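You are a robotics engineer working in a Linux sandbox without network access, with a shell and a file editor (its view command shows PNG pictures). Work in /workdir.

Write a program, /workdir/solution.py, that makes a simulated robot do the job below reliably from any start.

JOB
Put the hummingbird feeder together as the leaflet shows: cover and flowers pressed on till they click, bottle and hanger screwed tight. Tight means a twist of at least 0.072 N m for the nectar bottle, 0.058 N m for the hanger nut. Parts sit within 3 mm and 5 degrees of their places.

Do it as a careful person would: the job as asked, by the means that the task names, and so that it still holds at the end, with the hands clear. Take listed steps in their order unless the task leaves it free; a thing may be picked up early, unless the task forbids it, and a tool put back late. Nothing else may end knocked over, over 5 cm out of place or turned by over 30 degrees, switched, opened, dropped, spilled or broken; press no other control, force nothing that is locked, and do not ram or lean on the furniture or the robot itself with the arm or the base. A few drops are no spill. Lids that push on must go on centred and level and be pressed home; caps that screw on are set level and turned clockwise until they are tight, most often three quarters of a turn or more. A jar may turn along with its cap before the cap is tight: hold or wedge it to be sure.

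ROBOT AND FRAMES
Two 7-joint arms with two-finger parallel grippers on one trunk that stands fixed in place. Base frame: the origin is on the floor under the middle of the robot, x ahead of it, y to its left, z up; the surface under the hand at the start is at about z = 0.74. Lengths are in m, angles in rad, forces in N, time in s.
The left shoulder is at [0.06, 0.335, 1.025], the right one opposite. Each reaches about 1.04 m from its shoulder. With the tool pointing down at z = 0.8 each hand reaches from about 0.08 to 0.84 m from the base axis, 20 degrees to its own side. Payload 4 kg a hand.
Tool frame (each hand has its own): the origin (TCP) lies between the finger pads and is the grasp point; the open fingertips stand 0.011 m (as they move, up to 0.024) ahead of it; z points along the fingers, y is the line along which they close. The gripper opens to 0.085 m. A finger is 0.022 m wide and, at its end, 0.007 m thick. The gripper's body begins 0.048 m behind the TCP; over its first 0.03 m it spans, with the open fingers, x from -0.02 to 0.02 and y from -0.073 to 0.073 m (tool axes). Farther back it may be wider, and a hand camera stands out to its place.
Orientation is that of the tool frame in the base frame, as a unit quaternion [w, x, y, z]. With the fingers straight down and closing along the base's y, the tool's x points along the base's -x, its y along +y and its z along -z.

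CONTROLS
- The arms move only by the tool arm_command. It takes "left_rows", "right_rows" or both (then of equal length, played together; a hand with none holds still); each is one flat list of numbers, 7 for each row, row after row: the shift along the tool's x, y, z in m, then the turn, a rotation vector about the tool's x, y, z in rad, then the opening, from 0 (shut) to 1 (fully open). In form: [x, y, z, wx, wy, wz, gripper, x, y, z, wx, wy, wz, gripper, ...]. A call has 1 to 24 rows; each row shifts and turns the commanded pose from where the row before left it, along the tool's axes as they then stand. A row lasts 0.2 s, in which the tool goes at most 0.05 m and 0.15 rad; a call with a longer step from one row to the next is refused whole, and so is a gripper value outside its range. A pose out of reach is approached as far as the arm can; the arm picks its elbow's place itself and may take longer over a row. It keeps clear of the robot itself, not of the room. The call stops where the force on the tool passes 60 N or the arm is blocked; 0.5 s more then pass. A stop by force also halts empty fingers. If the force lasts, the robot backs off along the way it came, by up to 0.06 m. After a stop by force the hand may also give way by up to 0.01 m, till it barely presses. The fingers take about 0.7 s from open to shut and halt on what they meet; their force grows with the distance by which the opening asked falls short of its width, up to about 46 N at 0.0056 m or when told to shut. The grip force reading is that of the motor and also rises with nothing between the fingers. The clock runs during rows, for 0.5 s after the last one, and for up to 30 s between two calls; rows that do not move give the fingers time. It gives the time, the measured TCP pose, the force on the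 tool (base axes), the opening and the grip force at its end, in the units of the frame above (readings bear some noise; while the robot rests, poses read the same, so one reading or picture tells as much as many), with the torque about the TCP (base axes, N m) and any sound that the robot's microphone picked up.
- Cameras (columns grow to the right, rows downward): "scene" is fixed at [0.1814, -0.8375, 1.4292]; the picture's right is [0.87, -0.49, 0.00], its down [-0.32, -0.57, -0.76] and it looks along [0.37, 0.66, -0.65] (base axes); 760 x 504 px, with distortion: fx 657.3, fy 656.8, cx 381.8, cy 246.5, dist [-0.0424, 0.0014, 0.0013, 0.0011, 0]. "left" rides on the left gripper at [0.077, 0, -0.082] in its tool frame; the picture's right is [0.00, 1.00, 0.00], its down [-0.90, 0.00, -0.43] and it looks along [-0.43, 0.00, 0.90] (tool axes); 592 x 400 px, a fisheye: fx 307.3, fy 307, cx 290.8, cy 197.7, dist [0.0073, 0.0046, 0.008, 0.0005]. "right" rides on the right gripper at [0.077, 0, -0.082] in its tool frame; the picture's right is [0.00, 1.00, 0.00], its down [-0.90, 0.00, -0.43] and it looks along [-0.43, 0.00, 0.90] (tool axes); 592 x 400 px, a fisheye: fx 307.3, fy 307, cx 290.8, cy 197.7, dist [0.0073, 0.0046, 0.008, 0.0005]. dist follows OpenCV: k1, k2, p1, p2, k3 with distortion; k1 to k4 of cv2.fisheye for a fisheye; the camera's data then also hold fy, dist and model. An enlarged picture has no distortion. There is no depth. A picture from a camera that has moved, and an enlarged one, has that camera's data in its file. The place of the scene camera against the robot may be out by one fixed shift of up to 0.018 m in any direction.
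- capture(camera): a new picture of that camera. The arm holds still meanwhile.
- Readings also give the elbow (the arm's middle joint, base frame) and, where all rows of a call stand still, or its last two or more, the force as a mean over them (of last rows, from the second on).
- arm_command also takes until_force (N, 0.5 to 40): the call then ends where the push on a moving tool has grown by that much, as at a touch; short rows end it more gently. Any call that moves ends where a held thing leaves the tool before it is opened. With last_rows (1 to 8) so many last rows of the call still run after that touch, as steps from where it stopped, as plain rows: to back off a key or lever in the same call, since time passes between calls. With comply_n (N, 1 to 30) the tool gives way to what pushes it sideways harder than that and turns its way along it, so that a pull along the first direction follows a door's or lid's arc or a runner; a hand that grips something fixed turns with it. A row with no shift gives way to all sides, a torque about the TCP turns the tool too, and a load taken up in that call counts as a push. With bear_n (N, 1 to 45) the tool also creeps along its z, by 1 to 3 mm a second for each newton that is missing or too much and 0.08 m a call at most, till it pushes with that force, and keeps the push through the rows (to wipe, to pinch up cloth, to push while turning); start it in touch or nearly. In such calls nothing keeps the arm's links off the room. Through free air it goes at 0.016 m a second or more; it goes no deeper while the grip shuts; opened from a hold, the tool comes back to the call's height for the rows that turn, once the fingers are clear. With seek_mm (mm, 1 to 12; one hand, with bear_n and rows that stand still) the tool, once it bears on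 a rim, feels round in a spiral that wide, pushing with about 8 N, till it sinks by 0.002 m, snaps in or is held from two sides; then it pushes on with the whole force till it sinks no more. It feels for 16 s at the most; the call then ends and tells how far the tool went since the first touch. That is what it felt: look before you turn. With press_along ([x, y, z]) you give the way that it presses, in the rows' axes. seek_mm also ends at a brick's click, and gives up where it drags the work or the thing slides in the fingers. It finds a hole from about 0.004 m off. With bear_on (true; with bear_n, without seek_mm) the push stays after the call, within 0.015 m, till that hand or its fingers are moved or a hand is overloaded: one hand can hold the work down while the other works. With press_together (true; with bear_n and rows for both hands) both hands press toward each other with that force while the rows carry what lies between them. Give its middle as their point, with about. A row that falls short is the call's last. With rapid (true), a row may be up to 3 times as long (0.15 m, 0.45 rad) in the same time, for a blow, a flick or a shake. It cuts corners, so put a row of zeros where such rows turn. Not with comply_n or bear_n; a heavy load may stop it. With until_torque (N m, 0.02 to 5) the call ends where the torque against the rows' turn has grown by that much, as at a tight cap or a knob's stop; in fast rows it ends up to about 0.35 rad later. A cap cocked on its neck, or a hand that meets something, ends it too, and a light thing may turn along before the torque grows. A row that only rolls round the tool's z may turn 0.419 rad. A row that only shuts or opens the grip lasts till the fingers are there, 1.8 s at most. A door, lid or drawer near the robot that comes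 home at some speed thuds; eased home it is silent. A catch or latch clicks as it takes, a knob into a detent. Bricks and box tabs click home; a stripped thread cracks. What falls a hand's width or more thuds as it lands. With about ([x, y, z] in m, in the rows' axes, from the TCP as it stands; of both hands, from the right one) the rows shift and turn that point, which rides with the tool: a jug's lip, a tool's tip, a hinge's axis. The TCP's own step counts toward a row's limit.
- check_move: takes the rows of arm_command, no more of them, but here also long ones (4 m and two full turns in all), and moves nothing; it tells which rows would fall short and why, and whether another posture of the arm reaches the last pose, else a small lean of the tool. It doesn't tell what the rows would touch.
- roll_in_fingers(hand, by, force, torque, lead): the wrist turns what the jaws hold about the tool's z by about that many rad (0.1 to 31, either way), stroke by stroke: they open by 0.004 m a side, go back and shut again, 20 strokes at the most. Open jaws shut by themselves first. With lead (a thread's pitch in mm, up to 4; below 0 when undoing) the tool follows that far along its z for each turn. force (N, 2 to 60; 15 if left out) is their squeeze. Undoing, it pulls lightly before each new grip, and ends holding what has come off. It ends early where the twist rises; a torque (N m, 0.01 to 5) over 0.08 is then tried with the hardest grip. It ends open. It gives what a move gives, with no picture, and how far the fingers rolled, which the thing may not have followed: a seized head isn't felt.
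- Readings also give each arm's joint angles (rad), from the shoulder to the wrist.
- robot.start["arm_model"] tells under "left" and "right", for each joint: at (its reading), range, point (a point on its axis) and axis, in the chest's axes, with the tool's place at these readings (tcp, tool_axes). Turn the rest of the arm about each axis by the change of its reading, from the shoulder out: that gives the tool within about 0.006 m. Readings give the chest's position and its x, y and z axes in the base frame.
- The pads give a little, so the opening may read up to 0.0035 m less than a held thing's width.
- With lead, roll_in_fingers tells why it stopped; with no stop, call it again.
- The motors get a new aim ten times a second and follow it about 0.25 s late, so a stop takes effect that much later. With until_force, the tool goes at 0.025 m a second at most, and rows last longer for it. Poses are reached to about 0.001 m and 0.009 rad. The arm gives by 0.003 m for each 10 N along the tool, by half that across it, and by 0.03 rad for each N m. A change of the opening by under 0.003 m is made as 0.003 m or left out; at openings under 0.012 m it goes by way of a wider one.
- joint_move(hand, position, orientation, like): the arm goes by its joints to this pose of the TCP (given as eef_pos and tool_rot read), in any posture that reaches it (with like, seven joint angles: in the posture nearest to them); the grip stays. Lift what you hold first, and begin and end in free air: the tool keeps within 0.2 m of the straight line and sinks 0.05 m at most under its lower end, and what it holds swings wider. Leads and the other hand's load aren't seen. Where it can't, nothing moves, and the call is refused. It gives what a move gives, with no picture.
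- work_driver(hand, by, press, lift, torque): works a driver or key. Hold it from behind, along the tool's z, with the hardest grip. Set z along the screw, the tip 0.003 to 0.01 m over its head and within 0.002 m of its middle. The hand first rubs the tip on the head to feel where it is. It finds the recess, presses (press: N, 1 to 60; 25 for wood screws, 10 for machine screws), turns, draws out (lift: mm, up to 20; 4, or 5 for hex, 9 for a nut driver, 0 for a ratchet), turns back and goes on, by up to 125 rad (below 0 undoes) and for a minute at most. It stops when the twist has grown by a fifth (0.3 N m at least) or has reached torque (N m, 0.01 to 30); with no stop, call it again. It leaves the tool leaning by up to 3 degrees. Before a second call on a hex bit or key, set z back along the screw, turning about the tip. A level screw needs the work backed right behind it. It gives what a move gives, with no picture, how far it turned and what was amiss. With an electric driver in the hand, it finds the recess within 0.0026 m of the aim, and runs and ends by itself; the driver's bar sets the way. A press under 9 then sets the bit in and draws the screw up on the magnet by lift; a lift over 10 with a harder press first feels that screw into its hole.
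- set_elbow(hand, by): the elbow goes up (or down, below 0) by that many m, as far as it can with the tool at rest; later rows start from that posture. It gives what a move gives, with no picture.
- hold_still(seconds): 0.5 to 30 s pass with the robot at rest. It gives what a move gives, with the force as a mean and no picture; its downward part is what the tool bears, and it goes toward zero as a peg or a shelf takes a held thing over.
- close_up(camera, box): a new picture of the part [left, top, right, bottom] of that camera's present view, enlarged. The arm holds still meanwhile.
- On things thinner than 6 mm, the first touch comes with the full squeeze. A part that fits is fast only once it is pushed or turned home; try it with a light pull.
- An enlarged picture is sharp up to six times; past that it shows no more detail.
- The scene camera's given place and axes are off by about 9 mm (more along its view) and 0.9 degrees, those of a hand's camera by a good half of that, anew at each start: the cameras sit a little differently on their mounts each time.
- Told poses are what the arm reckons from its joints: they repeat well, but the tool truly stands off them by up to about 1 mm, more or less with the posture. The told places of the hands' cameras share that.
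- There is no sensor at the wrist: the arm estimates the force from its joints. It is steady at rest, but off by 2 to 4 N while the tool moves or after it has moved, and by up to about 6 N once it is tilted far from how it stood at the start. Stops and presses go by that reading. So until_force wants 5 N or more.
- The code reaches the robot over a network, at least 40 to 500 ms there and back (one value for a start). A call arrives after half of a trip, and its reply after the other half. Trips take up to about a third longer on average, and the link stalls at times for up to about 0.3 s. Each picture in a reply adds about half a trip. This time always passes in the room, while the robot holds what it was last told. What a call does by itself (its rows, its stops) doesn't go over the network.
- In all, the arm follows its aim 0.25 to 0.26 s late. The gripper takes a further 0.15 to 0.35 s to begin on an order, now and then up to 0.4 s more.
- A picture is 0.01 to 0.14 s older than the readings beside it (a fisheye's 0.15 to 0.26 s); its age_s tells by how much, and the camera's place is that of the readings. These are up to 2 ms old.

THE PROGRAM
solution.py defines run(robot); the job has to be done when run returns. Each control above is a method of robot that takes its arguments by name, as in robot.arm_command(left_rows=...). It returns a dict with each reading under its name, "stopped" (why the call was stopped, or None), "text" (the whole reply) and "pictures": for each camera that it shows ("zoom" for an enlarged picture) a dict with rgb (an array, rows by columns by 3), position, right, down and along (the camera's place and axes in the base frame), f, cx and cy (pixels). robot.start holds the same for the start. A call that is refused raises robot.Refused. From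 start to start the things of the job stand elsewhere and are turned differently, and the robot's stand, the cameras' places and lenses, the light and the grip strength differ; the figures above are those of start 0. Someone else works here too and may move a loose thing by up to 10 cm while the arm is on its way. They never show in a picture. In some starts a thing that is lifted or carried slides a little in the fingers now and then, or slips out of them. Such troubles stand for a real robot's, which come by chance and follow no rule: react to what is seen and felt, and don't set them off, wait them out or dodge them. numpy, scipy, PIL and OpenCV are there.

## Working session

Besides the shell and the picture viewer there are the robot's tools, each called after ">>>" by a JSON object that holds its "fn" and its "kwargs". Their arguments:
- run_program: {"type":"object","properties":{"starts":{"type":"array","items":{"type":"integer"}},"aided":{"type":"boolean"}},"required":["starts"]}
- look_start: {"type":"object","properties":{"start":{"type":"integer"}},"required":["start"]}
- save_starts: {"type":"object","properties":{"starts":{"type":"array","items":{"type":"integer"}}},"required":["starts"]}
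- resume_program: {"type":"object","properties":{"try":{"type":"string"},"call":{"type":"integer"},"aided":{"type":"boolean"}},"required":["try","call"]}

Start 0 reads:
time_s: 0.0
left_eef_pos: [0.4429, 0.1222, 1.0644]
left_tool_rot: [0.001, 0.001, 1.0, -0.001]
left_contact_force: [0.0, 0.0, 0.0]
left_wrist_torque: [0.0, 0.0, 0.0]
left_gripper_width: 0.0852
left_finger_force: 0.2
left_joint angles: [-0.003, 0.393, -0.747, 1.417, 0.265, 1.433, 2.403]
left_elbow: [0.2169, 0.3381, 1.4147]
right_eef_pos: [0.4751, -0.266, 1.0467]
right_tool_rot: [0.002, 0.002, 1.0, 0.001]
right_contact_force: [0.0, 0.0, 0.0]
right_wrist_torque: [0.0, 0.0, 0.0]
right_gripper_width: 0.0852
right_finger_force: 0.1
right_joint angles: [-0.642, 0.618, -1.379, 1.508, 0.607, 1.508, 2.403]
right_elbow: [0.245, -0.4809, 1.3709]
chest position: [-0.0001, -0.0, 1.0246]
chest axes: [[1.0, 0.0004, 0.0], [-0.0004, 1.0, 0.0], [0.0, 0.0, 1.0]]
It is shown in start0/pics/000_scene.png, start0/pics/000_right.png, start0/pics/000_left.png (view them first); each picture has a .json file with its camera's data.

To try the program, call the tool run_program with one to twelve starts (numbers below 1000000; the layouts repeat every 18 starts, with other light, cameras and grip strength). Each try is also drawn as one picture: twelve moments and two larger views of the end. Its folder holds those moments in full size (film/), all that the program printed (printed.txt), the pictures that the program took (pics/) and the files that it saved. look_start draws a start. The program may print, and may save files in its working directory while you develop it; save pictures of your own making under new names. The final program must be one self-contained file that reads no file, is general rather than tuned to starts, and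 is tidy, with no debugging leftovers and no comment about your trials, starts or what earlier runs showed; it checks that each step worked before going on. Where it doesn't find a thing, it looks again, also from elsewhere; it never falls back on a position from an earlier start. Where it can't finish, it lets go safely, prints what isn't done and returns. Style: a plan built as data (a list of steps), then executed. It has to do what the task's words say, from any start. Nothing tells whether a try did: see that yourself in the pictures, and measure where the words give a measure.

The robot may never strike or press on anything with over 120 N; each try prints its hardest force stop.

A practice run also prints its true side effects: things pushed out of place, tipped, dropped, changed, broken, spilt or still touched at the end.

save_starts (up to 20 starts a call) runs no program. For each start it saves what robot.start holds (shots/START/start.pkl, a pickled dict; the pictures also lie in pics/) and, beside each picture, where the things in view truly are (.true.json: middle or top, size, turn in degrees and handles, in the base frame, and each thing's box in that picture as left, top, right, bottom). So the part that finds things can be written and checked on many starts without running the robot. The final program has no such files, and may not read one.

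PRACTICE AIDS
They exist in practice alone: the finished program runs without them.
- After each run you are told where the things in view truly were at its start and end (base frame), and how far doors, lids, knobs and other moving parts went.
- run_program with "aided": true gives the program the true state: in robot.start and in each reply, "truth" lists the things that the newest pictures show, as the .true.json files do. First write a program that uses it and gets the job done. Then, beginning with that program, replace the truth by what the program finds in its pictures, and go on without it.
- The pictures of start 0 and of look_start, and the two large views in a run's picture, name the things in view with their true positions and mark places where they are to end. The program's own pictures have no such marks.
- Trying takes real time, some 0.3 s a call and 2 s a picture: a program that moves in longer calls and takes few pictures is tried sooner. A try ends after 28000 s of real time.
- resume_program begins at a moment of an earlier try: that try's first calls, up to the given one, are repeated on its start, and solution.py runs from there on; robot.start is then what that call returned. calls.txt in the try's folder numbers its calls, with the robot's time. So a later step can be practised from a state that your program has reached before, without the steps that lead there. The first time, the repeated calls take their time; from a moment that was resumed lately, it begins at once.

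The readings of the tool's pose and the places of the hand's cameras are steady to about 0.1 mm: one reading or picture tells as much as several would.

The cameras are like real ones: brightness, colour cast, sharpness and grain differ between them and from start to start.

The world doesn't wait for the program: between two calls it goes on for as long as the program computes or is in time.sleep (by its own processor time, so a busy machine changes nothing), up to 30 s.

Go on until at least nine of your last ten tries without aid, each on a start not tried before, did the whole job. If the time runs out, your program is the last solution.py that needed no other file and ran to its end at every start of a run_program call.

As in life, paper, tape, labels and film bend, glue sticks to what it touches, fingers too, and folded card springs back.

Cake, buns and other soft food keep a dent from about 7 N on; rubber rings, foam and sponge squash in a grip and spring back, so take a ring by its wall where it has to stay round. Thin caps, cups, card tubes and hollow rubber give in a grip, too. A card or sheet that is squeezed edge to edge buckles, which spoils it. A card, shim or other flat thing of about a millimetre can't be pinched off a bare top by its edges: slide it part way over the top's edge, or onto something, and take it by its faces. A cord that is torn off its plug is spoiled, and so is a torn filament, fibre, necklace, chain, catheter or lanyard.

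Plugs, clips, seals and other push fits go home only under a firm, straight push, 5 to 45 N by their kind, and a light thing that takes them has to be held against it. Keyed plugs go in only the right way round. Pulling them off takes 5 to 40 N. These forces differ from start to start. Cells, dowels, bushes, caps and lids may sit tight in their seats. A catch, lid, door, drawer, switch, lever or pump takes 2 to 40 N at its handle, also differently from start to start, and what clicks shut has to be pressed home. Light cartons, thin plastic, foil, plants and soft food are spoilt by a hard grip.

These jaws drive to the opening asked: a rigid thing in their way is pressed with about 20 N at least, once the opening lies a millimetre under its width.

```bash
cd /workdir; ls -laR . | head -50; cat start0/pics/*.json; nproc; free -g; python3 -c "import cv2, scipy, numpy, PIL; print(cv2.__version__, scipy.__version__, numpy.__version__, PIL.__version__)"; python3 --version
```

```text
.:
total 16
drwxr-xr-x  4 agent agent 4096 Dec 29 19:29 .
drwxr-xr-x 22 root  root  4096 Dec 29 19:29 ..
drwxr-xr-x  2 agent agent 4096 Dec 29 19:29 pics
drwxr-xr-x  3 agent agent 4096 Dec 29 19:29 start0

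./pics:
total 8
drwxr-xr-x 2 agent agent 4096 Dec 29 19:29 .
drwxr-xr-x 4 agent agent 4096 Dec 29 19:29 ..

./start0:
total 12
drwxr-xr-x 3 agent agent 4096 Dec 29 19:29 .
drwxr-xr-x 4 agent agent 4096 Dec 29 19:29 ..
drwxr-xr-x 2 agent agent 4096 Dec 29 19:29 pics

./start0/pics:
total 1240
drwxr-xr-x 2 agent agent   4096 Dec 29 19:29 .
drwxr-xr-x 3 agent agent   4096 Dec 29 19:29 ..
-rw-r--r-- 1 agent agent    269 Jan  1  1970 000_left.json
-rw-r--r-- 1 agent agent 373729 Jan  1  1970 000_left.png
-rw-r--r-- 1 agent agent    269 Jan  1  1970 000_right.json
-rw-r--r-- 1 agent agent 363775 Jan  1  1970 000_right.png
-rw-r--r-- 1 agent agent    277 Jan  1  1970 000_scene.json
-rw-r--r-- 1 agent agent 503989 Jan  1  1970 000_scene.png
{"position": [0.366, 0.1228, 1.1453], "right": [0.0017, 1.0, -0.0012], "down": [0.9026, -0.001, 0.4304], "along": [0.4304, -0.0018, -0.9026], "f": 307.3, "cx": 290.8, "cy": 197.7, "fy": 307.0, "dist": [0.0073, 0.0046, 0.008, 0.0005], "model": "fisheye", "age_s": 0.244}{"position": [0.3976, -0.2652, 1.1279], "right": [0.0044, 1.0, 0.0023], "down": [0.9018, -0.005, 0.4323], "along": [0.4323, 0.0001, -0.9018], "f": 307.3, "cx": 290.8, "cy": 197.7, "fy": 307.0, "dist": [0.0073, 0.0046, 0.008, 0.0005], "model": "fisheye", "age_s": 0.229}{"position": [0.1814, -0.8375, 1.4292], "right": [0.8715, -0.4904, 0.0], "down": [-0.3208, -0.5702, -0.7563], "along": [0.3709, 0.6591, -0.6542], "f": 657.3, "cx": 381.8, "cy": 246.5, "fy": 656.8, "dist": [-0.0424, 0.0014, 0.0013, 0.0011, 0], "model": "radial", "age_s": 0.092}2
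               total        used        free      shared  buff/cache   available
Mem:               3           0           3           0           0           3
Swap:              0           0           0
4.12.0 1.16.1 2.3.5 12.3.0
Python 3.13.15
```

View /workdir/start0/pics/000_scene.png

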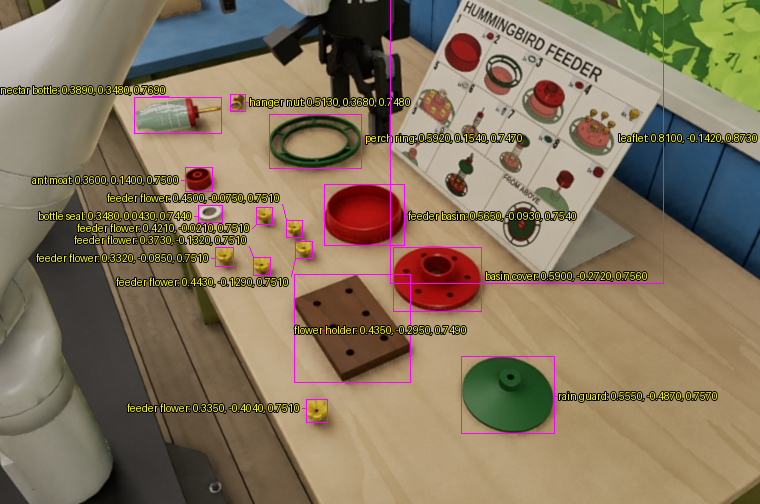

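View /workdir/start0/pics/000_right.png

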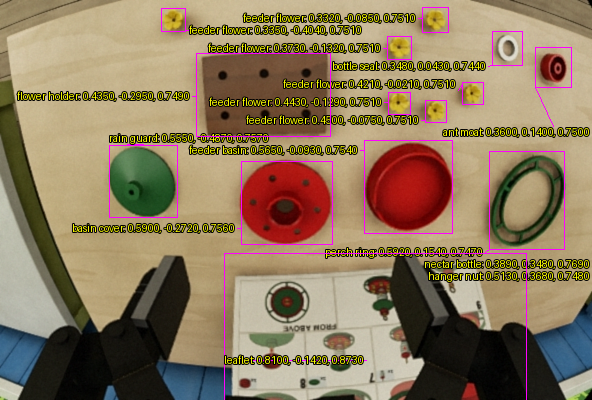

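View /workdir/start0/pics/000_left.png

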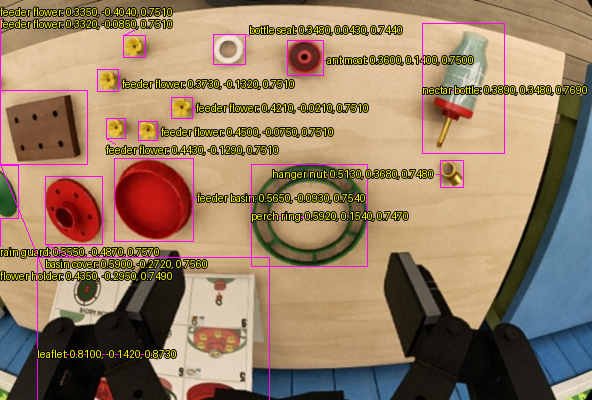

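>>> {"fn": "save_starts", "kwargs": {"starts": [0,1,2,3,4,5,6,7,8,9,10,11,12,13,14,15,16,17]}}

```text
shots/0: start.pkl, pics/000_scene.true.json, pics/000_right.true.json, pics/000_left.true.json
shots/1: start.pkl, pics/000_scene.true.json, pics/000_right.true.json, pics/000_left.true.json
shots/2: start.pkl, pics/000_scene.true.json, pics/000_right.true.json, pics/000_left.true.json
shots/3: start.pkl, pics/000_scene.true.json, pics/000_right.true.json, pics/000_left.true.json
shots/4: start.pkl, pics/000_scene.true.json, pics/000_right.true.json, pics/000_left.true.json
shots/5: start.pkl, pics/000_scene.true.json, pics/000_right.true.json, pics/000_left.true.json
shots/6: start.pkl, pics/000_scene.true.json, pics/000_right.true.json, pics/000_left.true.json
shots/7: start.pkl, pics/000_scene.true.json, pics/000_right.true.json, pics/000_left.true.json
shots/8: start.pkl, pics/000_scene.true.json, pics/000_right.true.json, pics/000_left.true.json
shots/9: start.pkl, pics/000_scene.true.json, pics/000_right.true.json, pics/000_left.true.json
shots/10: start.pkl, pics/000_scene.true.json, pics/000_right.true.json, pics/000_left.true.json
shots/11: start.pkl, pics/000_scene.true.json, pics/000_right.true.json, pics/000_left.true.json
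shots/12: start.pkl, pics/000_scene.true.json, pics/000_right.true.json, pics/000_left.true.json
shots/13: start.pkl, pics/000_scene.true.json, pics/000_right.true.json, pics/000_left.true.json
shots/14: start.pkl, pics/000_scene.true.json, pics/000_right.true.json, pics/000_left.true.json
shots/15: start.pkl, pics/000_scene.true.json, pics/000_right.true.json, pics/000_left.true.json
shots/16: start.pkl, pics/000_scene.true.json, pics/000_right.true.json, pics/000_left.true.json
shots/17: start.pkl, pics/000_scene.true.json, pics/000_right.true.json, pics/000_left.true.json
```

```bash
cd /workdir; cat > solution.py <<'EOF'
import numpy as np
def run(robot):
    print(robot.start.keys())
    print(robot.start.get("text"))
    print(robot.start["arm_model"])
    for box in ([390,0,670,290],[420,0,540,120],[500,40,640,170],[390,70,520,200],[470,130,600,280],[120,80,260,150],[170,160,330,290],[260,100,490,320],[450,340,570,440]):
        r = robot.close_up(camera="scene", box=box)
        print(r["text"])
        print({k:(v.shape if hasattr(v,'shape') else v) for k,v in r["pictures"]["zoom"].items()})
EOF
```

```text
(no output)
```

>>> {"fn": "run_program", "kwargs": {"starts": [0], "aided": true}}

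```text
start 0: the program ran to its end; ended at 2 s after 9 calls; force stops 0; side effects: none; picture: runs/002_start0/film.png
truly, at the start (base frame, m): feeder basin middle [0.565, -0.093, 0.754], turned 106.0 degrees; perch ring middle [0.592, 0.154, 0.747], turned -82.0 degrees; bottle seal middle [0.348, 0.043, 0.744], turned 19.0 degrees; rain guard middle [0.555, -0.487, 0.757], turned 106.0 degrees; ant moat middle [0.36, 0.14, 0.75], turned -116.0 degrees; basin cover middle [0.59, -0.272, 0.756], turned -98.0 degrees; feeder flower middle [0.421, -0.021, 0.751], turned -92.0 degrees; feeder flower middle [0.332, -0.085, 0.751], turned -121.0 degrees; feeder flower middle [0.335, -0.404, 0.751], turned -162.0 degrees; feeder flower middle [0.443, -0.129, 0.751], turned 30.0 degrees; feeder flower middle [0.373, -0.132, 0.751], turned 9.0 degrees; feeder flower middle [0.45, -0.075, 0.751], turned -143.0 degrees; nectar bottle middle [0.389, 0.348, 0.769], turned 166.0 degrees; hanger nut middle [0.513, 0.368, 0.748], turned -44.0 degrees; flower holder middle [0.435, -0.295, 0.749], turned -90.0 degrees; leaflet middle [0.81, -0.142, 0.873], turned -88.0 degrees
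truly, at the end (base frame, m): feeder basin middle [0.565, -0.093, 0.754], turned 106.0 degrees; perch ring middle [0.592, 0.154, 0.747], turned -82.0 degrees; bottle seal middle [0.348, 0.043, 0.744], turned 19.0 degrees; rain guard middle [0.555, -0.487, 0.757], turned 106.0 degrees; ant moat middle [0.36, 0.14, 0.75], turned -116.0 degrees; basin cover middle [0.59, -0.272, 0.756], turned -98.0 degrees; feeder flower middle [0.421, -0.021, 0.751], turned -92.0 degrees; feeder flower middle [0.332, -0.085, 0.751], turned -121.0 degrees; feeder flower middle [0.335, -0.404, 0.751], turned -162.0 degrees; feeder flower middle [0.443, -0.129, 0.751], turned 30.0 degrees; feeder flower middle [0.373, -0.132, 0.751], turned 9.0 degrees; feeder flower middle [0.45, -0.075, 0.751], turned -143.0 degrees; nectar bottle middle [0.389, 0.348, 0.769], turned 166.0 degrees; hanger nut middle [0.513, 0.368, 0.748], turned -44.0 degrees; flower holder middle [0.435, -0.295, 0.749], turned -90.0 degrees; leaflet middle [0.81, -0.142, 0.873], turned -88.0 degrees
0009, -0.0013, -1.0]]}, 'right': {'at': [-0.64298, 0.6182, -1.37846, 1.50814, 0.60668, 1.50744, 2.40279], 'range': [[-3.05433, 3.05433], [-2.19911, 2.19911], [-3.05433, 3.05433], [0.03491, 2.53073], [-3.05433, 3.05433], [-2.04204, 2.04204], [-3.05433, 3.05433]], 'point': [[0.06, -0.33, -0.1284], [0.0568, -0.3343, 0.0], [0.1505, -0.4125, 0.1714], [0.2448, -0.4816, 0.3465], [0.3958, -0.3381, 0.3377], [0.4742, -0.2671, 0.3314], [0.4746, -0.2666, 0.1639]], 'axis': [[0.0, 0.0, 1.0], [0.5996, 0.8003, 0.0], [-0.4638, 0.3475, -0.8149], [-0.5255, 0.6326, 0.5689], [-0.7408, -0.669, 0.0597], [-0.6702, 0.7421, -0.0002], [-0.0028, -0.0023, 1.0]], 'slides': [False, False, False, False, False, False, False], 'tcp': [0.475, -0.2663, 0.0219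], 'tool_axes': [[-1.0, 0.0042, -0.0028], [0.0042, 1.0, 0.0023], [0.0028, 0.0023, -1.0]]}}
1.71 times; it has an f, cx and cy of its own
{'position': (3,), 'right': (3,), 'down': (3,), 'along': (3,), 'f': 1126.9, 'cx': 122.4, 'cy': 429.6, 'age_s': 0.069, 'rgb': (505, 760, 3)}
4.13 times; it has an f, cx and cy of its own
{'position': (3,), 'right': (3,), 'down': (3,), 'along': (3,), 'f': 2714.1, 'cx': -28.4, 'cy': 1028.4, 'age_s': 0.11, 'rgb': (505, 760, 3)}
3.81 times; it has an f, cx and cy of its own
{'position': (3,), 'right': (3,), 'down': (3,), 'along': (3,), 'f': 2504.0, 'cx': -342.5, 'cy': 796.7, 'age_s': 0.121, 'rgb': (505, 760, 3)}
3.85 times; it has an f, cx and cy of its own
{'position': (3,), 'right': (3,), 'down': (3,), 'along': (3,), 'f': 2529.7, 'cx': 97.1, 'cy': 683.6, 'age_s': 0.095, 'rgb': (505, 760, 3)}
3.34 times; it has an f, cx and cy of its own
{'position': (3,), 'right': (3,), 'down': (3,), 'along': (3,), 'f': 2197.3, 'cx': -134.2, 'cy': 392.4, 'age_s': 0.079, 'rgb': (505, 760, 3)}
5.33 times; it has an f, cx and cy of its own
{'position': (3,), 'right': (3,), 'down': (3,), 'along': (3,), 'f': 3500.9, 'cx': 1411.2, 'cy': 959.6, 'age_s': 0.1, 'rgb': (505, 760, 3)}
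3.85 times; it has an f, cx and cy of its own
{'position': (3,), 'right': (3,), 'down': (3,), 'along': (3,), 'f': 2532.9, 'cx': 890.6, 'cy': 336.1, 'age_s': 0.101, 'rgb': (505, 760, 3)}
2.28 times; it has an f, cx and cy of its own
{'position': (3,), 'right': (3,), 'down': (3,), 'along': (3,), 'f': 1500.0, 'cx': 395.8, 'cy': 336.2, 'age_s': 0.092, 'rgb': (505, 760, 3)}
4.99 times; it has an f, cx and cy of its own
{'position': (3,), 'right': (3,), 'down': (3,), 'along': (3,), 'f': 3283.1, 'cx': -262.9, 'cy': -467.7, 'age_s': 0.102, 'rgb': (505, 760, 3)}
```

```bash
cd /workdir; ls -R runs | head -60; cat runs/002_start0/printed.txt | head -60; cat shots/0/pics/000_scene.true.json; ls shots/0/pics
```

```text
runs:
002_start0

runs/002_start0:
calls.txt
film
film.png
pics
printed.txt
solution.py

runs/002_start0/film:
00_0s.png
01_0s.png
02_0s.png
03_0s.png
04_0s.png
05_0s.png
06_2s.png
07_2s.png
08_2s.png
09_2s.png
10_2s.png
11_2s.png

runs/002_start0/pics:
000_left.json
000_left.png
000_right.json
000_right.png
000_scene.json
000_scene.png
001_zoom.json
001_zoom.png
002_zoom.json
002_zoom.png
003_zoom.json
003_zoom.png
004_zoom.json
004_zoom.png
005_zoom.json
005_zoom.png
006_zoom.json
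006_zoom.png
007_zoom.json
007_zoom.png
008_zoom.json
008_zoom.png
009_zoom.json
009_zoom.png
dict_keys(['stopped', 'text', 'time_s', 'left_eef_pos', 'left_tool_rot', 'left_contact_force', 'left_wrist_torque', 'left_gripper_width', 'left_finger_force', 'left_joint angles', 'left_elbow', 'right_eef_pos', 'right_tool_rot', 'right_contact_force', 'right_wrist_torque', 'right_gripper_width', 'right_finger_force', 'right_joint angles', 'right_elbow', 'chest position', 'chest axes', 'truth', 'pictures', 'arm_model'])
time_s: 0.0
left_eef_pos: [0.4429, 0.1222, 1.0644]
left_tool_rot: [0.001, 0.001, 1.0, -0.001]
left_contact_force: [0.0, 0.0, 0.0]
left_wrist_torque: [0.0, 0.0, 0.0]
left_gripper_width: 0.0852
left_finger_force: 0.2
left_joint angles: [-0.003, 0.393, -0.747, 1.417, 0.265, 1.433, 2.403]
left_elbow: [0.2169, 0.3381, 1.4147]
right_eef_pos: [0.4751, -0.266, 1.0467]
right_tool_rot: [0.002, 0.002, 1.0, 0.001]
right_contact_force: [0.0, 0.0, 0.0]
right_wrist_torque: [0.0, 0.0, 0.0]
right_gripper_width: 0.0852
right_finger_force: 0.1
right_joint angles: [-0.642, 0.618, -1.379, 1.508, 0.607, 1.508, 2.403]
right_elbow: [0.245, -0.4809, 1.3709]
chest position: [-0.0001, -0.0, 1.0246]
chest axes: [[1.0, 0.0004, 0.0], [-0.0004, 1.0, 0.0], [0.0, 0.0, 1.0]]
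{'left': {'at': [-0.00349, 0.39305, -0.7463, 1.41703, 0.26529, 1.43257, 2.40279], 'range': [[-3.05433, 3.05433], [-2.19911, 2.19911], [-3.05433, 3.05433], [0.03491, 2.53073], [-3.05433, 3.05433], [-2.04204, 2.04204], [-3.05433, 3.05433]], 'point': [[0.06, 0.33, -0.1284], [0.06, 0.3354, 0.0], [0.1405, 0.342, 0.1943], [0.2171, 0.3376, 0.3903], [0.3655, 0.1936, 0.3636], [0.4429, 0.1227, 0.3491], [0.4429, 0.1223, 0.1817]], 'axis': [[0.0, 0.0, -1.0], [-0.0034, 1.0, 0.0], [0.383, 0.0013, 0.9238], [0.6246, 0.7364, -0.26], [0.7312, -0.6684, -0.1364], [0.6747, 0.7381, -0.0003], [0.0009, -0.0013, -1.0]], 'slides': [False, False, False, False, False, False, False], 'tcp': [0.443, 0.1221, 0.0396], 'tool_axes': [[-1.0, 0.0017, -0.0009], [0.0017, 1.0, -0.0013], [0.0009, -0.0013, -1.0]]}, 'right': {'at': [-0.64298, 0.6182, -1.37846, 1.50814, 0.60668, 1.50744, 2.40279], 'range': [[-3.05433, 3.05433], [-2.19911, 2.19911], [-3.05433, 3.05433], [0.03491, 2.53073], [-3.05433, 3.05433], [-2.04204, 2.04204], [-3.05433, 3.05433]], 'point': [[0.06, -0.33, -0.1284], [0.0568, -0.3343, 0.0], [0.1505, -0.4125, 0.1714], [0.2448, -0.4816, 0.3465], [0.3958, -0.3381, 0.3377], [0.4742, -0.2671, 0.3314], [0.4746, -0.2666, 0.1639]], 'axis': [[0.0, 0.0, 1.0], [0.5996, 0.8003, 0.0], [-0.4638, 0.3475, -0.8149], [-0.5255, 0.6326, 0.5689], [-0.7408, -0.669, 0.0597], [-0.6702, 0.7421, -0.0002], [-0.0028, -0.0023, 1.0]], 'slides': [False, False, False, False, False, False, False], 'tcp': [0.475, -0.2663, 0.0219], 'tool_axes': [[-1.0, 0.0042, -0.0028], [0.0042, 1.0, 0.0023], [0.0028, 0.0023, -1.0]]}}
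1.71 times; it has an f, cx and cy of its own
{'position': (3,), 'right': (3,), 'down': (3,), 'along': (3,), 'f': 1126.9, 'cx': 122.4, 'cy': 429.6, 'age_s': 0.069, 'rgb': (505, 760, 3)}
4.13 times; it has an f, cx and cy of its own
{'position': (3,), 'right': (3,), 'down': (3,), 'along': (3,), 'f': 2714.1, 'cx': -28.4, 'cy': 1028.4, 'age_s': 0.11, 'rgb': (505, 760, 3)}
3.81 times; it has an f, cx and cy of its own
{'position': (3,), 'right': (3,), 'down': (3,), 'along': (3,), 'f': 2504.0, 'cx': -342.5, 'cy': 796.7, 'age_s': 0.121, 'rgb': (505, 760, 3)}
3.85 times; it has an f, cx and cy of its own
{'position': (3,), 'right': (3,), 'down': (3,), 'along': (3,), 'f': 2529.7, 'cx': 97.1, 'cy': 683.6, 'age_s': 0.095, 'rgb': (505, 760, 3)}
3.34 times; it has an f, cx and cy of its own
{'position': (3,), 'right': (3,), 'down': (3,), 'along': (3,), 'f': 2197.3, 'cx': -134.2, 'cy': 392.4, 'age_s': 0.079, 'rgb': (505, 760, 3)}
5.33 times; it has an f, cx and cy of its own
{'position': (3,), 'right': (3,), 'down': (3,), 'along': (3,), 'f': 3500.9, 'cx': 1411.2, 'cy': 959.6, 'age_s': 0.1, 'rgb': (505, 760, 3)}
3.85 times; it has an f, cx and cy of its own
{'position': (3,), 'right': (3,), 'down': (3,), 'along': (3,), 'f': 2532.9, 'cx': 890.6, 'cy': 336.1, 'age_s': 0.101, 'rgb': (505, 760, 3)}
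2.28 times; it has an f, cx and cy of its own
{'position': (3,), 'right': (3,), 'down': (3,), 'along': (3,), 'f': 1500.0, 'cx': 395.8, 'cy': 336.2, 'age_s': 0.092, 'rgb': (505, 760, 3)}
4.99 times; it has an f, cx and cy of its own
{'position': (3,), 'right': (3,), 'down': (3,), 'along': (3,), 'f': 3283.1, 'cx': -262.9, 'cy': -467.7, 'age_s': 0.102, 'rgb': (505, 760, 3)}
{"time_s": 0.0, "things": [{"name": "feeder basin", "centre": [0.565, -0.093, 0.754], "size": [0.132, 0.132, 0.028], "yaw": 106.0, "tilt": 0, "foot_top_z": [0.74, 0.768], "box": [324, 184, 404, 245]}, {"name": "perch ring", "centre": [0.592, 0.154, 0.747], "size": [0.174, 0.171, 0.015], "yaw": -82.0, "tilt": 0, "foot_top_z": [0.74, 0.755], "box": [269, 114, 361, 168]}, {"name": "bottle seal", "centre": [0.348, 0.043, 0.744], "size": [0.038, 0.038, 0.008], "yaw": 19.0, "tilt": 0, "foot_top_z": [0.74, 0.748], "box": [198, 205, 222, 222]}, {"name": "rain guard", "centre": [0.555, -0.487, 0.757], "size": [0.112, 0.112, 0.034], "yaw": 106.0, "tilt": 0, "foot_top_z": [0.74, 0.774], "box": [461, 356, 554, 433]}, {"name": "ant moat", "centre": [0.36, 0.14, 0.75], "size": [0.044, 0.044, 0.02], "yaw": -116.0, "tilt": 0, "foot_top_z": [0.74, 0.76], "box": [185, 167, 212, 191]}, {"name": "basin cover", "centre": [0.59, -0.272, 0.756], "size": [0.128, 0.126, 0.032], "yaw": -98.0, "tilt": 0, "foot_top_z": [0.74, 0.772], "box": [393, 247, 481, 311]}, {"name": "feeder flower", "centre": [0.421, -0.021, 0.751], "size": [0.024, 0.023, 0.022], "yaw": -92.0, "tilt": 0, "foot_top_z": [0.74, 0.763], "box": [256, 207, 272, 224]}, {"name": "feeder flower", "centre": [0.332, -0.085, 0.751], "size": [0.024, 0.023, 0.022], "yaw": -121.0, "tilt": 0, "foot_top_z": [0.74, 0.763], "box": [215, 247, 233, 266]}, {"name": "feeder flower",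 "centre": [0.335, -0.404, 0.751], "size": [0.024, 0.023, 0.022], "yaw": -162.0, "tilt": 0, "foot_top_z": [0.74, 0.763], "box": [306, 399, 327, 422]}, {"name": "feeder flower", "centre": [0.443, -0.129, 0.751], "size": [0.024, 0.023, 0.022], "yaw": 30.0, "tilt": 0, "foot_top_z": [0.74, 0.763], "box": [295, 241, 312, 258]}, {"name": "feeder flower", "centre": [0.373, -0.132, 0.751], "size": [0.024, 0.023, 0.022], "yaw": 9.0, "tilt": 0, "foot_top_z": [0.74, 0.763], "box": [253, 257, 270, 275]}, {"name": "feeder flower", "centre": [0.45, -0.075, 0.751], "size": [0.024, 0.023, 0.022], "yaw": -143.0, "tilt": 0, "foot_top_z": [0.74, 0.763], "box": [286, 220, 302, 237]}, {"name": "nectar bottle", "centre": [0.389, 0.348, 0.769], "size": [0.058, 0.058, 0.164], "yaw": 166.0, "tilt": 89, "foot_top_z": [0.739, 0.798], "box": [134, 97, 221, 133]}, {"name": "hanger nut", "centre": [0.513, 0.368, 0.748], "size": [0.029, 0.021, 0.039], "yaw": -44.0, "tilt": 108, "foot_top_z": [0.731, 0.764], "box": [230, 94, 245, 111]}, {"name": "flower holder", "centre": [0.435, -0.295, 0.749], "size": [0.15, 0.1, 0.018], "yaw": -90.0, "tilt": 0, "foot_top_z": [0.74, 0.758], "box": [294, 274, 410, 382]}, {"name": "leaflet", "centre": [0.81, -0.142, 0.873], "size": [0.42, 0.193, 0.265], "yaw": -88.0, "tilt": 0, "foot_top_z": [0.74, 1.005], "box": [390, -6, 663, 283]}]}000_left.json
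000_left.png
000_left.true.json
000_right.json
000_right.png
000_right.true.json
000_scene.json
000_scene.png
000_scene.true.json
```

View /workdir/runs/002_start0/pics/001_zoom.png

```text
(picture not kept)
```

View /workdir/runs/002_start0/pics/002_zoom.png

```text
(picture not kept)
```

View /workdir/runs/002_start0/pics/003_zoom.png

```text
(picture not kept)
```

View /workdir/runs/002_start0/pics/004_zoom.png

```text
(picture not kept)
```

View /workdir/runs/002_start0/pics/005_zoom.png

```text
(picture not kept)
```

View /workdir/runs/002_start0/pics/006_zoom.png

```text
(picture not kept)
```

View /workdir/runs/002_start0/pics/007_zoom.png

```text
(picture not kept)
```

View /workdir/runs/002_start0/pics/008_zoom.png

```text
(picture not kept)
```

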